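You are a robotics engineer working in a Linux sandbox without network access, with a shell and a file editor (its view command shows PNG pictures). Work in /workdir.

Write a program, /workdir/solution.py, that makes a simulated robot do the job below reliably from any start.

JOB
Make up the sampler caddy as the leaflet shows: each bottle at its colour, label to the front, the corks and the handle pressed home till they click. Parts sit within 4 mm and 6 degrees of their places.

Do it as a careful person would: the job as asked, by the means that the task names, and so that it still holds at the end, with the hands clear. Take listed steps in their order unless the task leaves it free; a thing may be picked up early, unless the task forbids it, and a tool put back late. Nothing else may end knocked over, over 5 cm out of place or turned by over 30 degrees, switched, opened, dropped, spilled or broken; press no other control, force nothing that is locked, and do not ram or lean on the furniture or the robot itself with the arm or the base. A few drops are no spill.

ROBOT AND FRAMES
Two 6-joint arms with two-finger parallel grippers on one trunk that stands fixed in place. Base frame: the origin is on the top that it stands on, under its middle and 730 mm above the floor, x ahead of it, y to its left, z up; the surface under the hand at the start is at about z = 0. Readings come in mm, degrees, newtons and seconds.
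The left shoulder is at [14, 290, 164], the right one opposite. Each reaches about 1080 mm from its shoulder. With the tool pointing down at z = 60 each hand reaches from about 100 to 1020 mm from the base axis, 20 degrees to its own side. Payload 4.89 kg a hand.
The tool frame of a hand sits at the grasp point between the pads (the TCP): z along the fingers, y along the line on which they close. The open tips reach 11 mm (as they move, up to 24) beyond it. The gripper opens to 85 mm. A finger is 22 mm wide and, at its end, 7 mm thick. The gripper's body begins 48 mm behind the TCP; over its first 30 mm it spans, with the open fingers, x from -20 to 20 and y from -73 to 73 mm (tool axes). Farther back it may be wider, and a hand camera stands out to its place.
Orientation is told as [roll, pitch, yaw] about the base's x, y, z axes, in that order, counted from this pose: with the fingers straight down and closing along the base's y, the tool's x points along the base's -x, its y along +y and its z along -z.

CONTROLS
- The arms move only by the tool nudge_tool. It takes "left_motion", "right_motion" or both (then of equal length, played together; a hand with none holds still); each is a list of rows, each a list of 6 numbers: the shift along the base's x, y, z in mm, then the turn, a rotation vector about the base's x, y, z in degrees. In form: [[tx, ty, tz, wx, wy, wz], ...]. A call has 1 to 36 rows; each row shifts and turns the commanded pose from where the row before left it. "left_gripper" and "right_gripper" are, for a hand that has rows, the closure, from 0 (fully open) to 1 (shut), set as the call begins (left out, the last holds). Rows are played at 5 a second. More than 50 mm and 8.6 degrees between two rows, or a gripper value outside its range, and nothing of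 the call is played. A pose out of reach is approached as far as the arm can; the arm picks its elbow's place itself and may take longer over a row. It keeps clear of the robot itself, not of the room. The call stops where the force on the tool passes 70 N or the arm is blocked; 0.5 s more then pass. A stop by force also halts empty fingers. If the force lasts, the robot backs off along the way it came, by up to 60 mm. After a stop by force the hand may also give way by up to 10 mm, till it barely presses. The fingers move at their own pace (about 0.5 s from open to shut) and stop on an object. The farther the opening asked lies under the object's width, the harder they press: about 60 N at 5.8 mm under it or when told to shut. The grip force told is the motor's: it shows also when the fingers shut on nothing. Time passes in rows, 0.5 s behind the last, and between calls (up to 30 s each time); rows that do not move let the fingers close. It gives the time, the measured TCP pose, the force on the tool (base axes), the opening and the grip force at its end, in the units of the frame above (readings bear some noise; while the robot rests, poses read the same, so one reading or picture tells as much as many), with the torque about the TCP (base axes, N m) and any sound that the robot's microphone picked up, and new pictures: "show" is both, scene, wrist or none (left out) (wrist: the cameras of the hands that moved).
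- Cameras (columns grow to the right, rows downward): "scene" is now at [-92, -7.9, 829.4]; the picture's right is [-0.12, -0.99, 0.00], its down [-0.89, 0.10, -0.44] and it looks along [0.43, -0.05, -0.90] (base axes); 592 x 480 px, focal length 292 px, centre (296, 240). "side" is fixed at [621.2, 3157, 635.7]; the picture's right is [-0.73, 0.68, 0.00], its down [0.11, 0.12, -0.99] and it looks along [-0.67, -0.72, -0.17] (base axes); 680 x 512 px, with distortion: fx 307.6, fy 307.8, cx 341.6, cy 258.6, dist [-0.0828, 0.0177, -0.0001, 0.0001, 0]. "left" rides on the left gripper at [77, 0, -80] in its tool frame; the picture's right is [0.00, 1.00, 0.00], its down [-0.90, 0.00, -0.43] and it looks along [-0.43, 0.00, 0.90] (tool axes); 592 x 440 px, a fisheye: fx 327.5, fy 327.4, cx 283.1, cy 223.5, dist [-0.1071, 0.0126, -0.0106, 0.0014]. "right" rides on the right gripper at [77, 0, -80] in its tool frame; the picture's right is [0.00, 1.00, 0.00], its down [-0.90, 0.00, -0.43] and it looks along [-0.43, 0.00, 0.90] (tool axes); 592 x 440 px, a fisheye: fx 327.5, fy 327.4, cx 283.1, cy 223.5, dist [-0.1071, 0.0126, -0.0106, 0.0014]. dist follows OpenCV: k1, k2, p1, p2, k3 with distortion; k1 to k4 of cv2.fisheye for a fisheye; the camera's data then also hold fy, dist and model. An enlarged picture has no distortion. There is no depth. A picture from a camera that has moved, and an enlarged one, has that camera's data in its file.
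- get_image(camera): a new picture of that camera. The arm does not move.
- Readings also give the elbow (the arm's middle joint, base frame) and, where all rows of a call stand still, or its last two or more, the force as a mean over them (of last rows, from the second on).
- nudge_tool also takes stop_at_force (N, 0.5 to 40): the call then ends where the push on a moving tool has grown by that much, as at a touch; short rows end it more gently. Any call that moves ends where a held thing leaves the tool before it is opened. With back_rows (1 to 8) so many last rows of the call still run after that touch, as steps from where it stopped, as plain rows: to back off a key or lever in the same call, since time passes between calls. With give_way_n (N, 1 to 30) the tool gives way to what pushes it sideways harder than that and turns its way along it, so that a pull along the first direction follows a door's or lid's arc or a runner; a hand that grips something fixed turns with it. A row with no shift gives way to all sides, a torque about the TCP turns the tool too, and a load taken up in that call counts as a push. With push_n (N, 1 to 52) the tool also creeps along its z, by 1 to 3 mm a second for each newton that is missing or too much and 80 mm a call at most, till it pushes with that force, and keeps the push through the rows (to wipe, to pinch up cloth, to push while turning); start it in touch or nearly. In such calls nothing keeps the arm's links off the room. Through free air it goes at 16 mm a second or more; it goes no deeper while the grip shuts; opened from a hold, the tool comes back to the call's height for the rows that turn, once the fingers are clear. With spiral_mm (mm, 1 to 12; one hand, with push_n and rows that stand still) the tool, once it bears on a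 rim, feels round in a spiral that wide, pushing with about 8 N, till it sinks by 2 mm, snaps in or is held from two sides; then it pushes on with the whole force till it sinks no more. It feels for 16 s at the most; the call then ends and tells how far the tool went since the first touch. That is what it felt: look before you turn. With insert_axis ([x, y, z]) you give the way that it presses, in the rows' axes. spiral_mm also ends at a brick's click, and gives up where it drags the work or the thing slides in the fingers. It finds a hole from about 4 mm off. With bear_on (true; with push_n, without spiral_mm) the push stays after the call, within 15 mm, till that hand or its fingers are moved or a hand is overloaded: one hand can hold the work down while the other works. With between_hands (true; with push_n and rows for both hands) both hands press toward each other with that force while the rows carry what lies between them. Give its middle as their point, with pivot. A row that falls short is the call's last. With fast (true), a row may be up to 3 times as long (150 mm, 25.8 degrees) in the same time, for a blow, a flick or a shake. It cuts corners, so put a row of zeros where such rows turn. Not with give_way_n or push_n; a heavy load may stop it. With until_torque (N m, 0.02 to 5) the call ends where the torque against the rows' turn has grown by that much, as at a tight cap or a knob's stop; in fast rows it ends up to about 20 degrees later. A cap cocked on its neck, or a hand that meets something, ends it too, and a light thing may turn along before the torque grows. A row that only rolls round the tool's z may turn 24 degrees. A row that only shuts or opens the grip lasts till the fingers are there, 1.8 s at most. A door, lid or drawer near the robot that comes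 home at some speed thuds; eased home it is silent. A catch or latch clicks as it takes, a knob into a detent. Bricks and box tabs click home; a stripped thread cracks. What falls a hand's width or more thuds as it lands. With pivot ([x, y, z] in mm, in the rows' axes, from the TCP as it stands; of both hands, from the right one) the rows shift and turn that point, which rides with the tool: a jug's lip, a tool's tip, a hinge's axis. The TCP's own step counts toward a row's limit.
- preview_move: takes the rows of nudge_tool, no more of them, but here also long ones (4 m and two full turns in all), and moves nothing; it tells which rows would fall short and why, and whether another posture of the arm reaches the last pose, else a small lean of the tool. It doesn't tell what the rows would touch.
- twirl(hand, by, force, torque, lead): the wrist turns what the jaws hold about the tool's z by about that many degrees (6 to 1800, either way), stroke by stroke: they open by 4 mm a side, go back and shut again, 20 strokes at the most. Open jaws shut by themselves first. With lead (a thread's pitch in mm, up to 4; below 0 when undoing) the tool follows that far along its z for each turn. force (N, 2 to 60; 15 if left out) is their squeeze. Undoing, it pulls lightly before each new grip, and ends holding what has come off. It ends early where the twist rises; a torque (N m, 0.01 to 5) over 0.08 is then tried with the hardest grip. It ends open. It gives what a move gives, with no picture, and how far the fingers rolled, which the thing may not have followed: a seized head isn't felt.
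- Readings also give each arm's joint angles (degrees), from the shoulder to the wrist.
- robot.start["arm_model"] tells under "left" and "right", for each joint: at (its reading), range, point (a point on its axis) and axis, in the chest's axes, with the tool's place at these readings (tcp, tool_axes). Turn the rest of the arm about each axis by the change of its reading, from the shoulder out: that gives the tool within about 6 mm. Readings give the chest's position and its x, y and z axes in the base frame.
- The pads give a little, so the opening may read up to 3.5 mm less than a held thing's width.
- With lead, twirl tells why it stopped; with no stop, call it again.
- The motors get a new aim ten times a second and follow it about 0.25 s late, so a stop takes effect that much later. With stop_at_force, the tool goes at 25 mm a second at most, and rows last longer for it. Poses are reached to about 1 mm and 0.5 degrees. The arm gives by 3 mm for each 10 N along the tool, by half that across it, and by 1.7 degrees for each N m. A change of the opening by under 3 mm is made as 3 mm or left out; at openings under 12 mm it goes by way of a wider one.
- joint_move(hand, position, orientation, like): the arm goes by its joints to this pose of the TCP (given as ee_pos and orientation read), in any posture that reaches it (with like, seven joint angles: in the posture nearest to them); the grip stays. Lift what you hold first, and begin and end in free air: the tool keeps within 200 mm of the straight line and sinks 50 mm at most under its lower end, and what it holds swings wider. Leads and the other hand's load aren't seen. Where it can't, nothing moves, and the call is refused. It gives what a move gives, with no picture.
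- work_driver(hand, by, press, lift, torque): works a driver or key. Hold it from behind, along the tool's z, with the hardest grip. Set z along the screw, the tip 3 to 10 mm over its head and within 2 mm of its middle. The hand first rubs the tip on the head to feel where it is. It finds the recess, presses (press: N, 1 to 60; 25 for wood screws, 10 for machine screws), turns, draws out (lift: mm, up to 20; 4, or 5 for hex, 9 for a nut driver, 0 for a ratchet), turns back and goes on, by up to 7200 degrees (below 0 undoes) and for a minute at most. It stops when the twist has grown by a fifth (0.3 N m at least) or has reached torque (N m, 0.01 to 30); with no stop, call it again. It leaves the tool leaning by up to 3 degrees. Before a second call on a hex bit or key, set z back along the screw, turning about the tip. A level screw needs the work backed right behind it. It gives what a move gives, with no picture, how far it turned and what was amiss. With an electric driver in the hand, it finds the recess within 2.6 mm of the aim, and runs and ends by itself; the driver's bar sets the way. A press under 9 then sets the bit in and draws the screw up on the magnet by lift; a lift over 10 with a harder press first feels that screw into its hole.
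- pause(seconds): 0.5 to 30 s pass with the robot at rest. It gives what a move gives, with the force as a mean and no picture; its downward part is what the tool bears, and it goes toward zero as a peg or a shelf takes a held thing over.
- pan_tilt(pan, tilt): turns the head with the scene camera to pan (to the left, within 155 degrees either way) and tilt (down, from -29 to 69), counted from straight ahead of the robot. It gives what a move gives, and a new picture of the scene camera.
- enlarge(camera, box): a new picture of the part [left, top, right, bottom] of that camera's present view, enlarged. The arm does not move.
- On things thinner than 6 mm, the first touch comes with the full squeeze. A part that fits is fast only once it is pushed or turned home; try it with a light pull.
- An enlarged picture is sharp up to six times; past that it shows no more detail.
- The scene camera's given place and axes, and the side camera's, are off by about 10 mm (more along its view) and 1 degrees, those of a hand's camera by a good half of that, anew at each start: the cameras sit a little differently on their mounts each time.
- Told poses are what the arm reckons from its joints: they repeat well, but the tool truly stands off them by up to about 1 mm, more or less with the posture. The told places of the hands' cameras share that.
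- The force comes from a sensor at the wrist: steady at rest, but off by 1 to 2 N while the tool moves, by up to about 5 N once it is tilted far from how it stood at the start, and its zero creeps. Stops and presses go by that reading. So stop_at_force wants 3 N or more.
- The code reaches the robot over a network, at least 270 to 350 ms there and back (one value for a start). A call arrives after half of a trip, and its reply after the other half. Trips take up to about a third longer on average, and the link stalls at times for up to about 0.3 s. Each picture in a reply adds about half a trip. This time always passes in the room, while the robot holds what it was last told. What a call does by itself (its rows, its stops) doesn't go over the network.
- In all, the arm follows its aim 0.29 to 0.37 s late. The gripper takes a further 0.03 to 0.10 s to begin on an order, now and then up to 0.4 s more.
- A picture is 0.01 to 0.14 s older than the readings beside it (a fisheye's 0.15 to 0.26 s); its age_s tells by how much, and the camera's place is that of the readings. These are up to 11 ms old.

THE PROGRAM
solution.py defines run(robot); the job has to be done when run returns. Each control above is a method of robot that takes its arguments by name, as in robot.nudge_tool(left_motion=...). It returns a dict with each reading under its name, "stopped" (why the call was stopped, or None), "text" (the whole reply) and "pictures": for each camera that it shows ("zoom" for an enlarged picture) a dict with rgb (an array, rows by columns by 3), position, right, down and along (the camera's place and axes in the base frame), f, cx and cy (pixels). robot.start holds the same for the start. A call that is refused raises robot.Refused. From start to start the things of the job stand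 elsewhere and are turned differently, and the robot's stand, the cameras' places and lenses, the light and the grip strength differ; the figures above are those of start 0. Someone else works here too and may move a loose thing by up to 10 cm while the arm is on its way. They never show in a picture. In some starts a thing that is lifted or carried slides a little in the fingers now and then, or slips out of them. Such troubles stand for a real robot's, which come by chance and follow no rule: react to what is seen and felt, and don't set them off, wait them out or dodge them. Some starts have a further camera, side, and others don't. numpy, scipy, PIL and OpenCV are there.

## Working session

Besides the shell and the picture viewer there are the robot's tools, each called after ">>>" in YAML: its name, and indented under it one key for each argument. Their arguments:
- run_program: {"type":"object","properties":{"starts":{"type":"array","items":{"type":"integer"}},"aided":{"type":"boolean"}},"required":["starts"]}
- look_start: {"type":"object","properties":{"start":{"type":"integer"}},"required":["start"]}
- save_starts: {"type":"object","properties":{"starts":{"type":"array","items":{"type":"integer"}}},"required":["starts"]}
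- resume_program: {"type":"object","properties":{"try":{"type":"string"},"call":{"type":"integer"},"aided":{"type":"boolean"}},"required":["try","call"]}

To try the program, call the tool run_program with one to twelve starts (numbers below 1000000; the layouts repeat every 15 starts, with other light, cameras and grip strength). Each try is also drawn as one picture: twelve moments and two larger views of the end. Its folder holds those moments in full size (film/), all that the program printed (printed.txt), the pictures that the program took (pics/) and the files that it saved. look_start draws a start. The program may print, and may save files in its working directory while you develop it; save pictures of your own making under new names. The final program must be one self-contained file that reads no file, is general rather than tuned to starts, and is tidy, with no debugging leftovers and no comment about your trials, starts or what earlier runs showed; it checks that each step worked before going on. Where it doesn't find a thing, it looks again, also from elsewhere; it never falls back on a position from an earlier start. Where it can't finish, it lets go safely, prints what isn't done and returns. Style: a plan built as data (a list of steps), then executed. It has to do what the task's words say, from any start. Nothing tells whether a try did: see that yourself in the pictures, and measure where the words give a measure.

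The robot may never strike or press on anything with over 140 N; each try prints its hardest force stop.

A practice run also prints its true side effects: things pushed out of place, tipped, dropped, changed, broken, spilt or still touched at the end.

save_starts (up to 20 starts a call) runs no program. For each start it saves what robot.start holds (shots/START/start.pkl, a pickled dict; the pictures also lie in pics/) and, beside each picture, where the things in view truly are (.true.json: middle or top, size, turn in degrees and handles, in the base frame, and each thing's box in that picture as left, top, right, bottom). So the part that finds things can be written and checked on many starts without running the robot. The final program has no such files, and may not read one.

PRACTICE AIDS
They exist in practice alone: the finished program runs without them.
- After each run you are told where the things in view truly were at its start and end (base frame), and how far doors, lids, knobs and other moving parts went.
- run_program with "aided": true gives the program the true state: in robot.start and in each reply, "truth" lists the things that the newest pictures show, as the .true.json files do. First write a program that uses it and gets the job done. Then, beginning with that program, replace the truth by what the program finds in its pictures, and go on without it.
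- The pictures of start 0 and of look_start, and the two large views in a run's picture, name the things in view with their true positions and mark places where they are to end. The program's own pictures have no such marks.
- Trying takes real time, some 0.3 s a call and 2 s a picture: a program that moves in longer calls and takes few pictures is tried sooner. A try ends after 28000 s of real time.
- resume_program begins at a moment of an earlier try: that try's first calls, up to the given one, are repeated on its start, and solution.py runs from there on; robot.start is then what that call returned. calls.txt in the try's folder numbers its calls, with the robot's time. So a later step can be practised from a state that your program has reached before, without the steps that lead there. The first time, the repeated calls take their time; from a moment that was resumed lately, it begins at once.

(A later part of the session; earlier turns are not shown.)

>>> run_program:
  starts: [1,2,5,6,7,12]
  aided: true

```text
start 1: the program ran to its end; ended at 224 s after 78 calls; force stops 0; side effects: sa divider1 is still touched; picture: runs/011_start1/film.png
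truly, at the start (base frame, mm): sampler caddy middle [375.0, -27.0, 56.0], turned -50.0 degrees; caddy divider middle [290.0, -236.0, 37.0], turned -87.0 degrees; caddy divider middle [293.0, -296.0, 37.0], turned -87.0 degrees; caddy divider middle [296.0, -356.0, 37.0], turned -87.0 degrees; lemon sampler bottle middle [344.0, 241.0, 76.0], turned -92.0 degrees; melon sampler bottle middle [366.0, 391.0, 76.0], turned -15.0 degrees; pistachio sampler bottle middle [339.0, 170.0, 76.0], turned -88.0 degrees; aniseed sampler bottle middle [349.0, 312.0, 76.0], turned -96.0 degrees; neck yoke middle [375.0, -292.0, 19.0], turned -87.0 degrees; wood topped cork middle [239.0, 249.0, 23.0], turned -94.0 degrees; wood topped cork middle [248.0, 385.0, 23.0], turned -94.0 degrees; wood topped cork middle [235.0, 181.0, 23.0], turned -94.0 degrees; wood topped cork middle [244.0, 317.0, 23.0], turned -94.0 degrees; caddy handle middle [457.0, -288.0, 61.0], turned -87.0 degrees; lemon print tea towel middle [554.0, 402.0, 18.0], its own corners [[645.0, 426.0, 1.0], [511.0, 511.0, 1.0], [503.0, 259.0, 1.0], [694.0, 397.0, 1.0]], 31% lying open; sampler leaflet middle [616.0, -32.0, 133.0], turned -88.0 degrees
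truly, at the end (base frame, mm): sampler caddy middle [303.0, -13.0, 58.0], turned -53.0 degrees; caddy divider middle [273.0, 24.0, 39.0], turned -53.0 degrees; caddy divider middle [301.0, -14.0, 62.0], turned -54.0 degrees; caddy divider middle [296.0, -356.0, 37.0], turned -87.0 degrees; lemon sampler bottle middle [344.0, 241.0, 76.0], turned -92.0 degrees; melon sampler bottle middle [366.0, 391.0, 76.0], turned -15.0 degrees; pistachio sampler bottle middle [339.0, 170.0, 76.0], turned -88.0 degrees; aniseed sampler bottle middle [349.0, 312.0, 76.0], turned -96.0 degrees; neck yoke middle [375.0, -292.0, 19.0], turned -87.0 degrees; wood topped cork middle [248.0, 385.0, 23.0], turned -94.0 degrees; wood topped cork middle [244.0, 317.0, 23.0], turned -94.0 degrees; caddy handle middle [457.0, -288.0, 61.0], turned -87.0 degrees; yoke board middle [367.0, -292.0, 14.0], turned -87.0 degrees; bottle board middle [301.0, 279.0, 12.0], turned -94.0 degrees; sampler leaflet middle [616.0, -32.0, 133.0], turned -88.0 degrees; tiled pergola plinth middle [273.0, -12.0, -266.0], turned -87.0 degrees
fset [ 0.25  0.57 40.71  0.07  0.25  0.18]
  depth 40.82084863252575 [-2.6  0.7  2.3]
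   [173] left at [289.1 -19.5  99.7] off [-1.9  -0.7   0.3  -0.25 -0.17  1.11] f [-4.9  2.6  9.5] w 5.2  {'the left tool went since the first touch': [1.7, 1.2, -0.7]}
  SPIRAL 40.517287341036166 [-4.9  2.6  9.5]
     NEW PLACE sampler caddy [292.0, -19.0, 56.0] -53.0 tilt 0
     NEW PLACE caddy divider [263.0, 19.0, 37.0] -53.0 tilt 0
     firm 0.73 slid 0.81 [-5.45  0.28  2.21  0.38  2.97 -0.7 ]
  [177] v21 held divider q=0.81 [292.53 -20.17 169.47] moved [-5.45  0.28  2.21  0.38  2.97 -0.7 ] vs truth [ 1.71  0.21 11.42] yaw 2.3 tilt 25
  [177] v21 rest caddy q=0.90 [294.84 -18.07   0.34]  vs truth [2.91 0.95 0.34] yaw -0.6 tilt 0
     firm 0.72 slid 0.78 [ 4.14  0.31  5.25 -0.23 10.57 -0.67]
  [180] v22 held divider q=0.78 [282.69 -26.65  54.7 ] moved [ 4.14  0.31  5.25 -0.23 10.57 -0.67] vs truth [-6.07 -5.44  6.21] yaw 2.4 tilt 29
  [180] v22 rest caddy q=0.97 [295.61 -18.18   0.39]  vs truth [3.69 0.84 0.39] yaw -0.7 tilt 0
  entry offset [-0.08  0.52 41.64  0.15  0.08 -0.3 ]
  depth 41.12797065536685 [-1.1 -0.4  0.7]
   [194] left at [290.4 -21.6 101.3] off [ 2.5   2.3   5.5   0.07  1.62 -2.46] f [-1.3 -0.3  1.4] w 4.8 stopped in row 4 (left hand): it sank and bears again, or is held from two sides; the commanded pose is now the measured one {'the left tool went since the first touch': [-2.7, -2.1, -5.6]}
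  SPIRAL 35.71161106261431 [-1.3 -0.3  1.4]
     firm 0.58 slid 0.67 [ -1.01  -0.43  -6.56   0.34 -10.07   0.67]
  [198] v23 held divider q=0.67 [304.95 -12.2  179.93] moved [ -1.01  -0.43  -6.56   0.34 -10.07   0.67] vs truth [-2.24 -3.11 11.48] yaw 1.8 tilt 40
  [198] v23 rest caddy q=0.85 [297.42 -18.37   0.46]  vs truth [2.5  0.64 0.46] yaw -0.6 tilt 0
     firm 0.84 slid 0.73 [-2.57  0.54  9.55  0.01  9.01 -1.11]
  [202] v24 held divider q=0.84 [297.38 -18.04  59.21] moved [-0.04  0.11 -0.17 -0.1  -0.03  0.01] vs truth [-0.47 -1.13 12.21] yaw 2.3 tilt 29
  [202] v24 rest caddy q=0.97 [298.31 -18.4    0.51]  vs truth [3.4  0.62 0.51] yaw -0.7 tilt 0
  entry offset [ 0.17  0.39 42.01  0.33  0.19  0.07]
  depth 41.40922702019759 [-0.8 -0.1  0.1]
   [224] left at [294.8 -19.5  96.7] off [-1.   -1.3   4.5  -0.53  1.46 -1.78] f [-3.2  0.6  8.6] w 4.8  {'the left tool went since the first touch': [0.8, 1.7, -4.8]}
  SPIRAL 37.05611373701322 [-3.2  0.6  8.6]
RETRY: the divider does not go in
holding 4.8 [300.1  -16.22  45.06] None
gave up: the divider does not go in

start 2: the program ran to its end; ended at 214 s after 88 calls; force stops 0; side effects: sa divider2 is still touched; picture: runs/011_start2/film.png
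truly, at the start (base frame, mm): sampler caddy middle [320.0, -89.0, 56.0], turned 58.0 degrees; caddy divider middle [236.0, -319.0, 37.0], turned -96.0 degrees; caddy divider middle [230.0, -379.0, 37.0], turned -96.0 degrees; caddy divider middle [224.0, -439.0, 37.0], turned -96.0 degrees; lemon sampler bottle middle [380.0, 190.0, 76.0], turned -83.0 degrees; melon sampler bottle middle [369.0, 332.0, 76.0], turned -91.0 degrees; pistachio sampler bottle middle [401.0, 102.0, 76.0], turned 38.0 degrees; aniseed sampler bottle middle [386.0, 251.0, 76.0], turned 92.0 degrees; neck yoke middle [313.0, -388.0, 19.0], turned -96.0 degrees; wood topped cork middle [275.0, 183.0, 23.0], turned -85.0 degrees; wood topped cork middle [264.0, 319.0, 23.0], turned -85.0 degrees; wood topped cork middle [281.0, 115.0, 23.0], turned -85.0 degrees; wood topped cork middle [270.0, 251.0, 23.0], turned -85.0 degrees; caddy handle middle [394.0, -396.0, 61.0], turned -96.0 degrees; sampler leaflet middle [582.0, -133.0, 133.0], turned -95.0 degrees; lemon print tea towel middle [581.0, 290.0, 18.0], its own corners [[674.0, 301.0, 1.0], [552.0, 404.0, 1.0], [511.0, 154.0, 1.0], [718.0, 266.0, 1.0]], 31% lying open
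truly, at the end (base frame, mm): sampler caddy middle [319.0, -93.0, 56.0], turned 59.0 degrees; caddy divider middle [295.0, -133.0, 37.0], turned -121.0 degrees; caddy divider middle [320.0, -93.0, 37.0], turned 59.0 degrees; caddy divider middle [241.0, -302.0, 201.0], turned -12.0 degrees; lemon sampler bottle middle [380.0, 190.0, 76.0], turned -83.0 degrees; melon sampler bottle middle [369.0, 332.0, 76.0], turned -91.0 degrees; pistachio sampler bottle middle [401.0, 102.0, 76.0], turned 38.0 degrees; aniseed sampler bottle middle [386.0, 251.0, 76.0], turned 92.0 degrees; neck yoke middle [313.0, -388.0, 19.0], turned -96.0 degrees; wood topped cork middle [275.0, 183.0, 23.0], turned -85.0 degrees; wood topped cork middle [281.0, 115.0, 23.0], turned -85.0 degrees; caddy handle middle [394.0, -396.0, 61.0], turned -96.0 degrees; yoke board middle [305.0, -387.0, 14.0], turned -96.0 degrees; sampler leaflet middle [582.0, -133.0, 133.0], turned -95.0 degrees
off [ 0.4  -0.1  35.5  -0.09  0.05  0.  ] f [ 0.6 -0.3  1.9] w 4.8 stopped in row 4 (left hand): it sank and bears again, or is held from two sides; the commanded pose is now the measured one {'the left tool went since the first touch': [-0.6, 0.2, -35.3]}
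  SPIRAL 0.8831743079925474 [ 0.6 -0.3  1.9]
  [161] v19 rest caddy q=0.99 [319.05 -92.28  -0.04]  vs truth [ 0.06  0.7  -0.04] yaw -0.3 tilt 0
  [161] v19 placed divider q=0.75 [318.95 -92.53   8.23] moved [-0.26 -0.04  0.27  0.12  0.69 -0.1 ] vs truth [-0.82  0.72  0.23] yaw -0.4 tilt 0
choose divider 0.51 left (90, 0, 180) False
choose divider 0.85 left (-90, 0, 0) False
choose divider 1.21 left (-90, 15, 0) False
choose divider 1.39 left (90, -15, 180) False
choose divider 2.02 left (-90, 25, 0) False
choose divider 3.25 left (-90, 35, 0) False
choose divider 4.12 left (-90, 15, 180) False
choose divider 4.76 left (-90, 25, 180) False
choose divider 6.02 left (-90, 35, 180) False
choose divider 8.32 right (90, 25, 0) True
calib [320.77 -70.5  187.62] 0.0007940402945538481
     NEW PLACE caddy divider [320.0, -93.0, 37.0] 59.0 tilt 0
calib [352.08 -97.83 264.9 ] 0.0
calib [317.26 -99.24 179.67] 0.017024808711252365
calib [ 347.78 -102.47  205.68] 0.05562533143448177
mount [-4.42  5.65  0.69  0.09 -0.07 -0.09] [0.9, 0.84, 0.88, 0.86] [array([-0.03, -0.02,  0.05,  0.01,  0.  , -0.02]), array([-0.11, -0.08, -0.03,  0.02, -0.01,  0.  ]), array([ 0.03,  0.21,  0.11, -0.02, -0.  , -0.  ]), array([ 0.1 , -0.09, -0.13,  0.  ,  0.01,  0.02])]
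  [201] v24 rest divider q=0.99 [ 224.17 -438.22    8.01]  vs truth [0.17 0.78 0.01] yaw -0.5 tilt 0
  grasp error [-1.11  0.17  0.19  0.08  0.3  -0.17] 4.8 54.7
   [213] right at [ 241.8 -299.1  244.9] off [ 97.37 249.29  -0.91  -4.21  -2.05  70.12] f [ 0.2 -0.7  0.7] w 4.8 stopped in row 27 (right hand): the arm was blocked (forearm on something outside); the commanded pose is now the measured one {'the right forearm leant on something, up to 37 N': '', 'stops so far': 1}
RETRY: the right hand did not get through: stopped in row 27 (right hand): the arm was blocked (forearm on something outside); the commanded pose is now the measured one
holding 4.8 [ 241.6  -298.9   172.71] stopped in row 27 (right hand): the arm was blocked (forearm on something outside); the commanded pose is now the measured one
gave up: the right hand did not get through: stopped in row 27 (right hand): the arm was blocked (forearm on something outside); the commanded pose is now the measured one

start 5: the program ran to its end; ended at 546 s after 224 calls; force stops 0; side effects: sa aniseed cork is still touched; picture: runs/011_start5/film.png
truly, at the start (base frame, mm): sampler caddy middle [338.0, -62.0, 56.0], turned -22.0 degrees; caddy divider middle [213.0, -220.0, 37.0], turned -102.0 degrees; caddy divider middle [201.0, -279.0, 37.0], turned -102.0 degrees; caddy divider middle [189.0, -338.0, 37.0], turned -102.0 degrees; lemon sampler bottle middle [374.0, 243.0, 76.0], turned -32.0 degrees; melon sampler bottle middle [432.0, 375.0, 76.0], turned -115.0 degrees; pistachio sampler bottle middle [360.0, 173.0, 76.0], turned -103.0 degrees; aniseed sampler bottle middle [408.0, 308.0, 76.0], turned -111.0 degrees; neck yoke middle [282.0, -296.0, 19.0], turned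 -102.0 degrees; wood topped cork middle [285.0, 277.0, 23.0], turned -109.0 degrees; wood topped cork middle [331.0, 406.0, 23.0], turned -109.0 degrees; wood topped cork middle [263.0, 213.0, 23.0], turned -109.0 degrees; wood topped cork middle [308.0, 341.0, 23.0], turned -109.0 degrees; caddy handle middle [363.0, -312.0, 61.0], turned -102.0 degrees; sampler leaflet middle [560.0, -165.0, 133.0], turned -103.0 degrees; lemon print tea towel middle [630.0, 331.0, 18.0], its own corners [[724.0, 332.0, 1.0], [615.0, 448.0, 1.0], [544.0, 205.0, 1.0], [763.0, 291.0, 1.0]], 31% lying open
truly, at the end (base frame, mm): sampler caddy middle [338.0, -63.0, 56.0], turned -22.0 degrees; caddy divider middle [295.0, -45.0, 37.0], turned -22.0 degrees; caddy divider middle [339.0, -64.0, 37.0], turned -22.0 degrees; caddy divider middle [381.0, -82.0, 37.0], turned -22.0 degrees; lemon sampler bottle middle [273.0, -37.0, 76.0], turned -22.0 degrees; melon sampler bottle middle [318.0, -55.0, 76.0], turned -22.0 degrees; pistachio sampler bottle middle [360.0, -73.0, 76.0], turned -22.0 degrees; aniseed sampler bottle middle [404.0, -89.0, 76.0], turned -22.0 degrees; neck yoke middle [339.0, -64.0, 115.0], turned 158.0 degrees; wood topped cork middle [273.0, -37.0, 143.0], turned -143.0 degrees; wood topped cork middle [318.0, -55.0, 143.0], turned -169.0 degrees; wood topped cork middle [360.0, -73.0, 143.0], turned -144.0 degrees; wood topped cork middle [425.0, -38.0, 185.0], turned -142.0 degrees; caddy handle middle [363.0, -312.0, 61.0], turned -102.0 degrees; sampler leaflet middle [560.0, -165.0, 133.0], turned -103.0 degrees; yoke board middle [275.0, -294.0, 14.0], turned -102.0 degrees
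19] moved [ 0.04  0.01  0.4   0.14  0.12 -0.01] vs truth [-0.42 -0.54 -0.31] yaw 1.4 tilt 0
  touch 0.41348952341951417 []
  push 15 0.11348952341953122 [ 0.  -0.1 14.3] []
   [512] left at [360.5 -72.7 180.1] off [-0.3   0.   -3.09  0.13  0.05  0.  ] f [-0.8  0.8 24.3] w 0.0  {'heard': 'snap'}
  push 25 -1.0865104765804858 [-0.8  0.8 24.3] ['snap']
  push 35 -1.1865104765804801 [-2.2  2.8 35.9] ['snap']
  push 45 -1.1865104765804801 [-2.3  3.  41.8] ['snap']
   [518] left at [358.8 -71.6 194.3] off [ 0.74 -0.93  6.89 -0.04 -0.09 -0.  ] f [-0.2 -0.2 -0.1] w 0.0  {}
  after ['snap'] [ 0.74 -0.93  6.89 -0.04 -0.09 -0.  ]
choose cork 0.55 left (120, 15, 240) True
     NEW PLACE wood topped cork [360.0, -73.0, 143.0] -144.0 tilt 0
  [526] v56 rest cork q=1.00 [308.2  342.3    9.31]  vs truth [ 0.2   1.3  -0.19] yaw -0.0 tilt 0
  grasp error [ 0.26 -0.05  0.3   0.18 -0.2  -0.29] 28.9 63.9
     firm 0.69 slid 0.62 [  4.09   0.13  -0.83  -1.32 -13.71   1.16]
  [539] v57 held cork q=0.69 [424.89 -39.71 172.13] moved [-0.    0.04  0.09  0.07  0.    0.01] vs truth [-0.1  -0.74  0.63] yaw 0.5 tilt 0
  [539] v57 rest caddy q=0.45 [337.69 -63.76  -0.02]  vs truth [-0.31 -0.76 -0.02] yaw -0.7 tilt 0
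TRUTH UPDATE caddy [337.92 -63.47  -0.01] -22.58473973127677 {'name': 'sampler caddy', 'centre': [338.0, -63.0, 56.0], 'size': [219.0, 60.0, 112.0], 'yaw': -22.0, 'tilt': 0, 'foot_top_z': [0.0, 112.0]}
     firm 0.72 slid 0.62 [  4.03   0.    -0.85  -1.75 -13.64   0.85]
  [542] v59 held cork q=0.72 [424.23 -38.88 171.75] moved [-0.04  0.07  0.07 -0.   -0.01  0.  ] vs truth [-0.76 -0.91  0.25] yaw -0.0 tilt 0
  [542] v59 rest caddy q=0.45 [337.71 -63.5   -0.01]  vs truth [-0.29 -0.5  -0.01] yaw -0.6 tilt 0
TRUTH UPDATE caddy [338. -63.   0.] -22.0 {'name': 'sampler caddy', 'centre': [338.0, -63.0, 56.0], 'size': [219.0, 60.0, 112.0], 'yaw': -22.0, 'tilt': 0, 'foot_top_z': [0.0, 112.0]}
     firm 0.73 slid 0.65 [  4.08   0.18  -0.92  -0.42 -13.71   0.99]
  [544] v61 held cork q=0.73 [424.28 -38.97 171.69] moved [-0.05  0.04  0.05  0.03 -0.01  0.01] vs truth [-0.71 -1.    0.19] yaw -0.0 tilt 0
  [544] v61 rest caddy q=0.44 [337.71 -63.6   -0.01]  vs truth [-0.29 -0.6  -0.01] yaw -0.6 tilt 0
TRUTH UPDATE caddy [338. -63.   0.] -22.0 {'name': 'sampler caddy', 'centre': [338.0, -63.0, 56.0], 'size': [219.0, 60.0, 112.0], 'yaw': -22.0, 'tilt': 0, 'foot_top_z': [0.0, 112.0]}
RETRY: the caddy cannot be found
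holding 28.9 [424.28 -38.97 171.69] None
gave up: the caddy cannot be found

start 6: the program ran to its end; ended at 700 s after 282 calls; force stops 0; side effects: none; picture: runs/011_start6/film.png
truly, at the start (base frame, mm): sampler caddy middle [287.0, -57.0, 56.0], turned 135.0 degrees; caddy divider middle [237.0, -312.0, 37.0], turned -75.0 degrees; caddy divider middle [252.0, -370.0, 37.0], turned -75.0 degrees; caddy divider middle [267.0, -428.0, 37.0], turned -75.0 degrees; lemon sampler bottle middle [191.0, 169.0, 76.0], turned -73.0 degrees; melon sampler bottle middle [169.0, 322.0, 76.0], turned 106.0 degrees; pistachio sampler bottle middle [224.0, 110.0, 76.0], turned -73.0 degrees; aniseed sampler bottle middle [172.0, 238.0, 76.0], turned -77.0 degrees; neck yoke middle [332.0, -349.0, 19.0], turned -75.0 degrees; wood topped cork middle [89.0, 144.0, 23.0], turned -75.0 degrees; wood topped cork middle [54.0, 276.0, 23.0], turned -75.0 degrees; wood topped cork middle [106.0, 78.0, 23.0], turned -75.0 degrees; wood topped cork middle [71.0, 210.0, 23.0], turned -75.0 degrees; caddy handle middle [412.0, -329.0, 61.0], turned -75.0 degrees; sampler leaflet middle [513.0, -60.0, 133.0], turned -71.0 degrees; lemon print tea towel middle [364.0, 353.0, 18.0], its own corners [[448.0, 395.0, 1.0], [299.0, 451.0, 1.0], [344.0, 203.0, 1.0], [502.0, 377.0, 1.0]], 31% lying open
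truly, at the end (base frame, mm): sampler caddy middle [287.0, -56.0, 56.0], turned 134.0 degrees; lemon sampler bottle middle [336.0, -107.0, 76.0], turned 134.0 degrees; melon sampler bottle middle [303.0, -73.0, 76.0], turned 134.0 degrees; pistachio sampler bottle middle [271.0, -39.0, 76.0], turned 135.0 degrees; aniseed sampler bottle middle [238.0, -5.0, 76.0], turned 134.0 degrees; neck yoke middle [286.0, -56.0, 115.0], turned -45.0 degrees; wood topped cork middle [336.0, -107.0, 143.0], turned -98.0 degrees; wood topped cork middle [238.0, -5.0, 143.0], turned -16.0 degrees; wood topped cork middle [303.0, -73.0, 143.0], turned -75.0 degrees; wood topped cork middle [271.0, -39.0, 143.0], turned -46.0 degrees; caddy handle middle [205.0, -149.0, 13.0], turned -41.0 degrees
-55.6   -0.05]  vs truth [-1.13  0.37 -0.05] yaw 0.4 tilt 0
     firm 0.69 slid 0.78 [-1.21 -0.02  1.42  1.65 -1.54 -0.14]
  [639] v68 held handle q=0.78 [286.6  -60.25 130.46] moved [-1.21 -0.02  1.42  1.65 -1.54 -0.14] vs truth [-8.14 -7.31 -0.32] yaw 0.4 tilt 13
  entry offset [ 0.03 -0.03 23.95 -0.03  0.13  0.05]
  depth 17.09258690735264 [-0.7  0.2  0.7]
   [651] left at [285.1 -54.4 210.9] off [ 1.7  -1.3   7.7  -0.91  0.65  0.9 ] f [ 0.  -0.3  0.2] w 19.5 stopped in row 4 (left hand): it sank and bears again, or is held from two sides; the commanded pose is now the measured one {'the left tool went since the first touch': [-1.3, 1.2, -6.7]}
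  SPIRAL 9.403930806961725 [ 0.  -0.3  0.2]
     firm 0.77 slid 0.80 [-0.11  0.01 -0.33  3.93 -0.13 -0.1 ]
  [656] v69 held handle q=0.80 [353.33 -45.97 172.04] moved [-0.11 -0.05 -0.15 -0.02 -0.05 -0.03] vs truth [-8.61 -7.82 -0.71] yaw 0.6 tilt 16
  [656] v69 rest caddy q=0.85 [286.12 -55.68  -0.06]  vs truth [-0.89  0.29 -0.06] yaw 0.6 tilt 0
     firm 0.76 slid 0.84 [ 0.35  0.08 -0.65 -0.22  0.3  -0.05]
  [659] v70 held handle q=0.84 [286.26 -54.56 132.89] moved [ 0.35  0.08 -0.65 -0.22  0.3  -0.05] vs truth [-9.63 -7.75  0.14] yaw 0.6 tilt 16
  entry offset [-0.55  0.07 23.45  0.18  0.13  0.01]
  depth 10.893088945573368 [-0.8  0.6  1.5]
   [675] left at [286.1 -55.6 189.9] off [ 0.1  -0.5  21.7  -1.76  2.62 -0.62] f [ 0.  -0.1 -0.1] w 19.5 stopped in row 4 (left hand): it sank and bears again, or is held from two sides; the commanded pose is now the measured one {'the left tool went since the first touch': [-0.2, 0.8, -21.7]}
  SPIRAL -10.67693647733563 [ 0.  -0.1 -0.1]
   [679] left at [283.6 -56.8 234.7] off [ 0.39 -0.14  0.13  0.    0.    0.  ] f [ 0.3  0.  -0.3] w 30.4  {'heard': 'thud'}
     NEW PLACE caddy handle [205.0, -149.0, 13.0] -41.0 tilt 95
  [679] v71 rest caddy q=0.98 [286.5  -55.82  -0.05]  vs truth [-0.51  0.15 -0.05] yaw 0.5 tilt 0
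  [679] v71 placed handle q=0.42 [286.18 -54.62  96.09] moved [-1.11  0.65 -3.16  0.31 -0.92  0.16] vs truth [ 80.38  94.75 135.33] yaw -4.3 tilt 95
  touch -6.172620929212854 ['thud']
  push 15 -27.87262092921287 [0.  0.1 0.1] ['thud']
  push 25 -44.672620929212854 [-0.5  0.7 17. ] ['thud']
  push 35 -44.87262092921287 [-0.8  1.4 34. ] ['thud']
  push 45 -44.972620929212866 [-0.9  1.5 43.1] ['thud']
   [694] left at [282.9 -52.2 239.2] off [ 1.69 -1.68  5.37 -0.42  0.14 -0.1 ] f [ 0.   0.  -0.4] w 0.0  {}
  after ['thud'] [ 1.69 -1.68  5.37 -0.42  0.14 -0.1 ]

start 7: the program ran to its end; ended at 165 s after 61 calls; force stops 0; side effects: sa divider2 is still touched; picture: runs/011_start7/film.png
truly, at the start (base frame, mm): sampler caddy middle [302.0, -22.0, 56.0], turned 13.0 degrees; caddy divider middle [209.0, -307.0, 37.0], turned -89.0 degrees; caddy divider middle [211.0, -367.0, 37.0], turned -89.0 degrees; caddy divider middle [212.0, -427.0, 37.0], turned -89.0 degrees; lemon sampler bottle middle [262.0, 189.0, 76.0], turned 60.0 degrees; melon sampler bottle middle [289.0, 335.0, 76.0], turned -101.0 degrees; pistachio sampler bottle middle [269.0, 121.0, 76.0], turned -89.0 degrees; aniseed sampler bottle middle [283.0, 264.0, 76.0], turned -97.0 degrees; neck yoke middle [294.0, -365.0, 19.0], turned -89.0 degrees; wood topped cork middle [172.0, 204.0, 23.0], turned -95.0 degrees; wood topped cork middle [184.0, 339.0, 23.0], turned -95.0 degrees; wood topped cork middle [165.0, 136.0, 23.0], turned -95.0 degrees; wood topped cork middle [178.0, 272.0, 23.0], turned -95.0 degrees; caddy handle middle [376.0, -364.0, 61.0], turned -89.0 degrees; lemon print tea towel middle [493.0, 323.0, 18.0], its own corners [[584.0, 344.0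, 1.0], [452.0, 434.0, 1.0], [437.0, 181.0, 1.0], [632.0, 314.0, 1.0]], 31% lying open; sampler leaflet middle [542.0, -61.0, 133.0], turned -90.0 degrees
truly, at the end (base frame, mm): sampler caddy middle [300.0, -25.0, 56.0], turned 12.0 degrees; caddy divider middle [254.0, -35.0, 37.0], turned 12.0 degrees; caddy divider middle [300.0, -25.0, 37.0], turned 12.0 degrees; caddy divider middle [212.0, -426.0, 184.0], turned -89.0 degrees; lemon sampler bottle middle [262.0, 189.0, 76.0], turned 60.0 degrees; melon sampler bottle middle [289.0, 335.0, 76.0], turned -101.0 degrees; pistachio sampler bottle middle [269.0, 121.0, 76.0], turned -89.0 degrees; aniseed sampler bottle middle [283.0, 264.0, 76.0], turned -97.0 degrees; neck yoke middle [294.0, -365.0, 19.0], turned -89.0 degrees; wood topped cork middle [172.0, 204.0, 23.0], turned -95.0 degrees; wood topped cork middle [184.0, 339.0, 23.0], turned -95.0 degrees; wood topped cork middle [165.0, 136.0, 23.0], turned -95.0 degrees; wood topped cork middle [178.0, 272.0, 23.0], turned -95.0 degrees; caddy handle middle [376.0, -364.0, 61.0], turned -89.0 degrees; yoke board middle [286.0, -365.0, 14.0], turned -89.0 degrees
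and bears again, or is held from two sides; the commanded pose is now the measured one {'the left tool went since the first touch': [-0.2, 0.0, -34.9]}
  SPIRAL 0.7963234285436016 [-0.3  0.   1.4]
  [94] v13 rest caddy q=0.94 [300.26 -22.48   0.06]  vs truth [-0.71 -0.48  0.06] yaw -0.3 tilt 0
  [94] v13 placed divider q=0.78 [254.12 -32.77   8.05] moved [-0.19  0.08 -0.03 -0.04  0.26 -0.87] vs truth [0.25 0.28 0.05] yaw -1.2 tilt 0
choose divider 0.33 left (-90, 0, 0) True
     NEW PLACE caddy divider [254.0, -33.0, 37.0] 13.0 tilt 0
  [102] v14 rest divider q=1.00 [ 210.02 -367.68    8.01]  vs truth [-0.98 -0.68  0.01] yaw -0.1 tilt 0
  grasp error [-0.28 -0.22  0.84 -0.1  -0.1  -0.18] 4.8 51.7
     firm 0.97 slid 1.00 [ 1.04  0.16 -1.62  0.11  0.31  0.23]
  [115] v15 held divider q=1.00 [300.78 -21.76 173.27] moved [0.18 0.09 0.03 0.03 0.24 0.16] vs truth [-0.12  0.09 -0.73] yaw -0.7 tilt 0
  [115] v15 rest caddy q=0.98 [300.3  -22.74   0.07]  vs truth [-0.68 -0.73  0.07] yaw -0.3 tilt 0
     firm 0.95 slid 1.00 [ 0.76  0.21 -1.55 -0.12 -0.13 -0.33]
  [119] v16 held divider q=1.00 [300.82 -23.22  58.52] moved [ 0.02  0.14 -0.04 -0.17  0.1  -0.27] vs truth [-0.3  -0.21 -0.48] yaw 0.0 tilt 0
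  [119] v16 rest caddy q=0.89 [300.61 -22.8    0.08]  vs truth [-0.37 -0.79  0.08] yaw -0.3 tilt 0
  entry offset [ 0.12 -0.31 40.94 -0.   -0.27  0.35]
  depth 33.61729236666521 [-0.4  0.   0.5]
   [144] left at [299.2 -24.8  76.9] off [ 0.6   1.9  34.5   0.56  0.23  1.  ] f [ 1.6 -4.7  7.7] w 4.8  {'the left tool went since the first touch': [-1.2, -1.7, -0.2]}
  SPIRAL -0.8755253794836477 [ 1.6 -4.7  7.7]
   [148] left at [297.1 -22.  118.3] off [ 1.9  -2.    3.5  -0.45 -0.3  -1.  ] f [-0.2  0.5  0.1] w 14.8  {}
  [148] v17 rest caddy q=0.96 [299.56 -25.06   0.09]  vs truth [-0.42 -0.07  0.09] yaw 0.1 tilt 0
  [148] v17 placed divider q=0.97 [298.8  -24.86   8.32] moved [-0.7   0.35  0.23 -0.23  0.33 -0.47] vs truth [-1.05  0.28  0.32] yaw -0.4 tilt 0
choose divider 0.52 left (-90, 0, 0) True
     NEW PLACE caddy divider [300.0, -25.0, 37.0] 12.0 tilt 0
  [156] v18 rest divider q=1.00 [ 210.94 -427.77    8.01]  vs truth [-1.06 -0.77  0.01] yaw 0.0 tilt 0
  grasp error [-0.55 -0.54  1.43  0.   -0.1   0.06] 4.8 51.9
   [165] left at [ 211.7 -426.6  225.5] off [133.83 411.91  16.89   0.1    0.1  100.97] f [-0.4  0.2  0. ] w 4.8  {}
RETRY: the left hand did not get through: None
holding 4.8 [ 211.15 -426.73  155.12] None
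gave up: the left hand did not get through: None

start 12: the program ran to its end; ended at 599 s after 251 calls; force stops 0; side effects: none; picture: runs/011_start12/film.png
truly, at the start (base frame, mm): sampler caddy middle [345.0, -12.0, 56.0], turned -6.0 degrees; caddy divider middle [292.0, -206.0, 37.0], turned -77.0 degrees; caddy divider middle [305.0, -265.0, 37.0], turned -77.0 degrees; caddy divider middle [318.0, -323.0, 37.0], turned -77.0 degrees; lemon sampler bottle middle [303.0, 291.0, 76.0], turned -82.0 degrees; melon sampler bottle middle [288.0, 433.0, 76.0], turned -90.0 degrees; pistachio sampler bottle middle [310.0, 220.0, 76.0], turned -78.0 degrees; aniseed sampler bottle middle [295.0, 362.0, 76.0], turned -86.0 degrees; neck yoke middle [386.0, -247.0, 19.0], turned -77.0 degrees; wood topped cork middle [198.0, 282.0, 23.0], turned -84.0 degrees; wood topped cork middle [184.0, 417.0, 23.0], turned -84.0 degrees; wood topped cork middle [205.0, 215.0, 23.0], turned -84.0 degrees; wood topped cork middle [191.0, 350.0, 23.0], turned -84.0 degrees; caddy handle middle [466.0, -229.0, 61.0], turned -77.0 degrees; lemon print tea towel middle [480.0, 451.0, 18.0], its own corners [[567.0, 487.0, 1.0], [423.0, 554.0, 1.0], [448.0, 303.0, 1.0], [619.0, 464.0, 1.0]], 31% lying open; yoke board middle [378.0, -249.0, 14.0], turned -77.0 degrees
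truly, at the end (base frame, mm): sampler caddy middle [344.0, -11.0, 56.0], turned -6.0 degrees; caddy divider middle [297.0, -6.0, 37.0], turned -7.0 degrees; caddy divider middle [344.0, -11.0, 37.0], turned -7.0 degrees; lemon sampler bottle middle [274.0, -4.0, 76.0], turned -6.0 degrees; melon sampler bottle middle [321.0, -9.0, 76.0], turned -8.0 degrees; pistachio sampler bottle middle [368.0, -13.0, 76.0], turned -6.0 degrees; aniseed sampler bottle middle [414.0, -20.0, 76.0], turned -6.0 degrees; neck yoke middle [344.0, -11.0, 115.0], turned -7.0 degrees; wood topped cork middle [274.0, -4.0, 143.0], turned -67.0 degrees; wood topped cork middle [321.0, -9.0, 143.0], turned -67.0 degrees; wood topped cork middle [368.0, -13.0, 143.0], turned -67.0 degrees; wood topped cork middle [414.0, -20.0, 143.0], turned -37.0 degrees; caddy handle middle [344.0, -11.0, 151.0], turned -6.0 degrees
85622727 [-0.7  0.5  1. ]
  [531] v59 rest caddy q=0.80 [343.9  -11.28  -0.01]  vs truth [-0.11 -0.28 -0.01] yaw -0.5 tilt 0
  [531] v59 placed cork q=0.75 [413.89 -19.38 130.74] moved [-0.08 -0.23  0.95  0.04  0.15 -0.  ] vs truth [-0.09 -0.41  0.24] yaw 0.5 tilt 0
  touch -0.6439246520434949 []
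  push 15 -0.8439246520434835 [-2.   1.4 14.5] []
  push 25 -1.143924652043495 [-2.3  2.2 25.7] []
  push 35 -1.3439246520434835 [-2.6  2.9 34.4] []
   [544] left at [414.4 -19.9 179.4] off [-0.4   0.3  -9.32 -0.01 -0.1  -0.  ] f [-4.8  4.5 43.7] w 0.0  {'heard': 'snap'}
  push 45 -2.3439246520434835 [-4.8  4.5 43.7] ['snap']
   [547] left at [412.7 -18.1 196. ] off [ 1.23 -1.34  5.74 -0.1   0.01  0.1 ] f [-0.3  0.   0.1] w 0.0  {}
  after ['snap'] [ 1.23 -1.34  5.74 -0.1   0.01  0.1 ]
choose handle 0.26 left (0, 0, 0) True
     NEW PLACE wood topped cork [414.0, -20.0, 143.0] -37.0 tilt 0
  [553] v60 rest handle q=0.93 [ 465.78 -229.19    8.51]  vs truth [-0.23 -0.19 -0.24] yaw -0.5 tilt 0
  grasp error [ 0.4  -0.35  0.49  0.3   0.1   0.09] 19.8 49.1
     firm 0.89 slid 0.80 [ 0.41  0.21 -0.73  0.36  0.05 -0.33]
  [565] v61 held handle q=0.89 [377.41 -71.92 172.34] moved [ 0.01 -0.19 -0.02  0.65 -0.05 -0.01] vs truth [ 0.59 -0.52  0.59] yaw -0.3 tilt 1
  [565] v61 rest caddy q=0.80 [343.62 -11.16  -0.02]  vs truth [-0.38 -0.17 -0.02] yaw -0.5 tilt 0
     firm 0.92 slid 0.87 [-0.28 -0.04  0.16  0.14 -0.49  0.02]
  [569] v62 held handle q=0.92 [343.75 -11.78 132.32] moved [-0.11 -0.03  0.01  0.16 -0.21  0.03] vs truth [ 0.9  -0.6  -0.43] yaw -0.3 tilt 0
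  entry offset [-0.05  0.24 24.34  0.31  0.21  0.19]
  depth 1.0235147472597248 [-0.6  0.   1.5]
     NEW PLACE caddy handle [344.0, -11.0, 152.0] -6.0 tilt 0
  [579] v63 rest caddy q=0.83 [343.7  -11.25  -0.03]  vs truth [-0.31 -0.25 -0.03] yaw -0.4 tilt 0
  [579] v63 placed handle q=0.88 [344.71 -11.29 100.78] moved [ 1.02  0.08  1.5   0.09 -0.82  0.1 ] vs truth [-0.05 -0.28  1.02] yaw -0.3 tilt 0
  touch -1.267175360944293 []
  push 15 -1.767175360944293 [-3.   2.  14.6] []
  push 25 -1.767175360944293 [-3.7  1.1 23.9] []
   [589] left at [342.7 -11.5 226.4] off [ 0.6  -0.1  -6.07 -0.2   0.02  0.  ] f [-6.5  6.2 33.5] w 0.0  {'heard': 'snap'}
  push 35 -2.8671753609442874 [-6.5  6.2 33.5] ['snap']
  push 45 -2.8671753609442874 [-7.6  7.1 45.1] ['snap']
   [593] left at [343.4 -11.2 243.6] off [-0.21 -0.08  5.67  0.1  -0.01 -0.1 ] f [-0.2  0.3 -0.2] w 0.0  {}
  after ['snap'] [-0.21 -0.08  5.67  0.1  -0.01 -0.1 ]
```

```bash
cd /workdir && ls runs && for r in runs/01[1-9]_*; do echo $r; ls $r | tr '\n' ' '; echo; done; grep -v '^left\|^right\|^chest\|^head\|^clock' runs/011_start1/printed.txt | cut -c1-230 | head -90
```

```text
002_start0
003_start0
004_start0
005_start0
006_start0
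007_start0
008_start0
009_start0
010_start0
011_start1
011_start12
011_start2
011_start5
011_start6
011_start7
runs/011_start1
calls.txt film film.png log.pkl pics printed.txt solution.py 
runs/011_start12
calls.txt film film.png log.pkl pics printed.txt solution.py 
runs/011_start2
calls.txt film film.png log.pkl pics printed.txt solution.py 
runs/011_start5
calls.txt film film.png log.pkl pics printed.txt solution.py 
runs/011_start6
calls.txt film film.png log.pkl pics printed.txt solution.py 
runs/011_start7
calls.txt film film.png log.pkl pics printed.txt solution.py 
survey [204.65 300.   331.92] 2.135443111637599 [  4.44 176.93 331.92   9.97   0.77  -4.37]
survey [331.51 130.   330.84] 0.0 [-20.51 469.29 330.84  28.4  -10.09  17.95]
survey [277.99 -41.07 331.92] 0.0 [-47.2  523.77 331.92   8.91  -4.55  26.84]
survey [ 320.   -175.05  281.15] 0.0 [-54.48 635.34 281.15   0.     0.   -35.52]
survey [ 245.21 -286.82  263.1 ] 0.0 [-64.74 718.22 263.1    0.     0.    34.74]
survey [ 375.51 -263.85  263.1 ] 0.0 [-54.97 741.06 263.1    0.     0.   -75.03]
parts [('caddy', array([375., -27.])), ('divider', array([ 290., -236.])), ('divider', array([ 293., -296.])), ('divider', array([ 296., -356.])), ('lemon bottle', array([344., 241.])), ('melon bottle', array([366., 391.])), ('pis
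calib [396.7  -24.28 187.66] 0.0
calib [376.25 -60.46 264.94] 0.0
calib [337.14 -25.11 173.78] 0.0
     NEW PLACE sampler caddy [283.0, -20.0, 56.0] -52.0 tilt 0
calib [376.13 -18.79 208.64] 0.0
mount [-1.04 -0.85 13.73  0.18  0.29  0.71] [0.92, 0.83, 0.26, 0.21] [array([ 1.49,  0.15,  0.24, -0.04,  0.17, -0.  ]), array([-0.96, -1.17, -0.37,  0.17, -0.11, -0.01]), array([-0.05,  0.49,  0.19, -0.06, -0.  ,  0.  ]), array([
choose divider 0.34 left (90, 0, 0) True
  [57] v10 rest divider q=1.00 [ 292.63 -237.66    8.01]  vs truth [ 2.63 -1.66  0.01] yaw -0.7 tilt 0
  grasp error [ 0.38 -0.05  0.14  0.1  -0.1   0.1 ] 4.8 49.1
     firm 0.64 slid 0.79 [-7.25 -0.49  1.38  0.48  9.6  -1.28]
  [68] v11 held divider q=0.79 [340.35   5.64 171.69] moved [-7.25 -0.49  1.38  0.48  9.6  -1.28] vs truth [ 4.98  2.98 -0.73] yaw 1.5 tilt 0
  [68] v11 rest caddy q=0.24 [370.67 -39.61  -0.18]  vs truth [ 87.69 -19.62  -0.18] yaw 1.8 tilt 0
TRUTH UPDATE caddy [370.78 -28.53  -0.21] -50.778745114877196 {'name': 'sampler caddy', 'centre': [283.0, -20.0, 56.0], 'size': [219.0, 60.0, 112.0], 'yaw': -52.0, 'tilt': 0, 'foot_top_z': [0.0, 112.0]}
     firm 0.72 slid 0.95 [ 7.45  0.11 -0.56 -0.17 -9.15 -0.95]
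  [72] v13 held divider q=0.95 [255.34  18.78 173.59] moved [ 7.45  0.11 -0.56 -0.17 -9.15 -0.95] vs truth [2.94 0.88 1.24] yaw 2.1 tilt 10
  [72] v13 rest caddy q=0.86 [286.22 -18.68   0.04]  vs truth [3.23 1.32 0.04] yaw -0.8 tilt 0
     firm 0.91 slid 0.97 [ 0.95 -0.23 -1.22 -0.53 -0.36  0.5 ]
  [76] v14 held divider q=0.97 [258.04  18.94  60.54] moved [ 0.95 -0.23 -1.22 -0.53 -0.36  0.5 ] vs truth [2.04 0.51 1.54] yaw 1.5 tilt 1
  [76] v14 rest caddy q=0.98 [286.61 -19.16   0.09]  vs truth [3.63 0.84 0.09] yaw -0.8 tilt 0
  entry offset [ 0.42  0.62 42.55  0.14 -0.03 -0.03]
  depth 38.05289028410078 [-0.4 -0.2  0.9]
   [89] left at [258.   19.8  76.8] off [ 1.3   0.2  36.7  -0.53 -0.63 -1.1 ] f [-0.2 -0.5  1.2] w 4.8 stopped in row 4 (left hand): it sank and bears again, or is held from two sides; the commanded pose is now the measured one {'
  SPIRAL 1.3533615243111967 [-0.2 -0.5  1.2]
  [93] v15 rest caddy q=0.88 [285.87 -18.82   0.11]  vs truth [2.9  0.18 0.11] yaw -0.5 tilt 0
  [93] v15 placed divider q=0.95 [258.15  18.37   8.92] moved [ 0.71 -0.15  0.8   0.08 -0.4  -0.89] vs truth [ 3.01 -0.49  0.92] yaw -1.4 tilt 0
choose divider 0.08 left (90, 0, 0) True
     NEW PLACE caddy divider [255.0, 19.0, 37.0] -53.0 tilt 0
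  [100] v16 rest divider q=1.00 [ 295.75 -297.73    8.01]  vs truth [ 2.75 -1.73  0.01] yaw -0.6 tilt 0
  grasp error [ 0.36 -0.41  1.04  0.1  -0.2  -0.01] 4.8 49.2
     firm 0.57 slid 0.73 [-6.69 -0.56  1.13  0.21  9.91 -1.29]
  [111] v17 held divider q=0.73 [284.84 -21.01 172.38] moved [-6.69 -0.56  1.13  0.21  9.91 -1.29] vs truth [ 4.65  2.14 -1.05] yaw 0.9 tilt 0
  [111] v17 rest caddy q=0.90 [285.85 -18.07   0.15]  vs truth [2.88 0.93 0.15] yaw -0.3 tilt 0
     firm 0.86 slid 0.95 [  8.41   0.23 -15.16  -0.14  -0.67  -0.87]
  [116] v18 held divider q=0.95 [280.13 -22.49  74.78] moved [  8.41   0.23 -15.16  -0.14  -0.67  -0.87] vs truth [-2.05 -2.64 14.78] yaw 1.6 tilt 10
  [116] v18 rest caddy q=1.00 [286.59 -18.17   0.24]  vs truth [3.64 0.84 0.24] yaw -0.5 tilt 0
   [118] left at [286.7 -18.2 111.6] off [-0.45  0.33 -7.18 -0.31  0.39 -0.06] f [-4.4  1.2 16.4] w 4.8  {}
  entry offset [-0.51 -0.11 41.54  0.02  0.38 -0.11]
  depth 41.482541499026695 [-1.4 -0.3  1.9]
   [141] left at [288.2 -17.8 103.5] off [-2.1   0.9   0.6   0.18  0.61 -0.63] f [-0.8 -0.6  7.5] w 4.8  {'the left tool went since the first touch': [2.1, -0.7, -0.7]}
  SPIRAL 40.883514236628926 [-0.8 -0.6  7.5]
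     firm 0.63 slid 0.87 [-0.36 -0.42 -3.58  0.48 -9.45  0.82]
  [144] v19 held divider q=0.87 [294.8  -12.86 175.83] moved [-0.36 -0.42 -3.58  0.48 -9.45  0.82] vs truth [-1.01 -1.43 16.46] yaw 1.0 tilt 23
  [144] v19 rest caddy q=0.87 [288.8  -19.8    0.29]  vs truth [2.85 0.21 0.29] yaw -0.3 tilt 0
     firm 0.90 slid 0.88 [-0.02  0.52 -0.22 -0.22 -0.1  -1.16]
  [148] v20 held divider q=0.90 [287.93 -19.09  57.62] moved [-0.09  0.2  -0.12 -0.16 -0.06 -0.2 ] vs truth [ 1.27 -0.12 15.62] yaw 1.1 tilt 13
  [148] v20 rest caddy q=0.93 [289.28 -20.04   0.32]  vs truth [ 3.35 -0.03  0.32] yaw -0.3 tilt 0
   [151] left at [286.2 -20.9 107. ] off [ 1.32  0.39 -6.03 -0.63  0.2  -0.18] f [-5.3  1.8 15.8] w 4.8  {}
  entry offset [ 0.25  0.57 40.71  0.07  0.25  0.18]
  depth 40.82084863252575 [-2.6  0.7  2.3]
   [173] left at [289.1 -19.5  99.7] off [-1.9  -0.7   0.3  -0.25 -0.17  1.11] f [-4.9  2.6  9.5] w 5.2  {'the left tool went since the first touch': [1.7, 1.2, -0.7]}
  SPIRAL 40.517287341036166 [-4.9  2.6  9.5]
     NEW PLACE sampler caddy [292.0, -19.0, 56.0] -53.0 tilt 0
     NEW PLACE caddy divider [263.0, 19.0, 37.0] -53.0 tilt 0
     firm 0.73 slid 0.81 [-5.45  0.28  2.21  0.38  2.97 -0.7 ]
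  [177] v21 held divider q=0.81 [292.53 -20.17 169.47] moved [-5.45  0.28  2.21  0.38  2.97 -0.7 ] vs truth [ 1.71  0.21 11.42] yaw 2.3 tilt 25
  [177] v21 rest caddy q=0.90 [294.84 -18.07   0.34]  vs truth [2.91 0.95 0.34] yaw -0.6 tilt 0
     firm 0.72 slid 0.78 [ 4.14  0.31  5.25 -0.23 10.57 -0.67]
  [180] v22 held divider q=0.78 [282.69 -26.65  54.7 ] moved [ 4.14  0.31  5.25 -0.23 10.57 -0.67] vs truth [-6.07 -5.44  6.21] yaw 2.4 tilt 29
  [180] v22 rest caddy q=0.97 [295.61 -18.18   0.39]  vs truth [3.69 0.84 0.39] yaw -0.7 tilt 0
  entry offset [-0.08  0.52 41.64  0.15  0.08 -0.3 ]
  depth 41.12797065536685 [-1.1 -0.4  0.7]
   [194] left at [290.4 -21.6 101.3] off [ 2.5   2.3   5.5   0.07  1.62 -2.46] f [-1.3 -0.3  1.4] w 4.8 stopped in row 4 (left hand): it sank and bears again, or is held from two sides; the commanded pose is now the measured one {
  SPIRAL 35.71161106261431 [-1.3 -0.3  1.4]
     firm 0.58 slid 0.67 [ -1.01  -0.43  -6.56   0.34 -10.07   0.67]
  [198] v23 held divider q=0.67 [304.95 -12.2  179.93] moved [ -1.01  -0.43  -6.56   0.34 -10.07   0.67] vs truth [-2.24 -3.11 11.48] yaw 1.8 tilt 40
  [198] v23 rest caddy q=0.85 [297.42 -18.37   0.46]  vs truth [2.5  0.64 0.46] yaw -0.6 tilt 0
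     firm 0.84 slid 0.73 [-2.57  0.54  9.55  0.01  9.01 -1.11]
  [202] v24 held divider q=0.84 [297.38 -18.04  59.21] moved [-0.04  0.11 -0.17 -0.1  -0.03  0.01] vs truth [-0.47 -1.13 12.21] yaw 2.3 tilt 29
  [202] v24 rest caddy q=0.97 [298.31 -18.4    0.51]  vs truth [3.4  0.62 0.51] yaw -0.7 tilt 0
  entry offset [ 0.17  0.39 42.01  0.33  0.19  0.07]
  depth 41.40922702019759 [-0.8 -0.1  0.1]
   [224] left at [294.8 -19.5  96.7] off [-1.   -1.3   4.5  -0.53  1.46 -1.78] f [-3.2  0.6  8.6] w 4.8  {'the left tool went since the first touch': [0.8, 1.7, -4.8]}
  SPIRAL 37.05611373701322 [-3.2  0.6  8.6]
RETRY: the divider does not go in
holding 4.8 [300.1  -16.22  45.06] None
gave up: the divider does not go in
```

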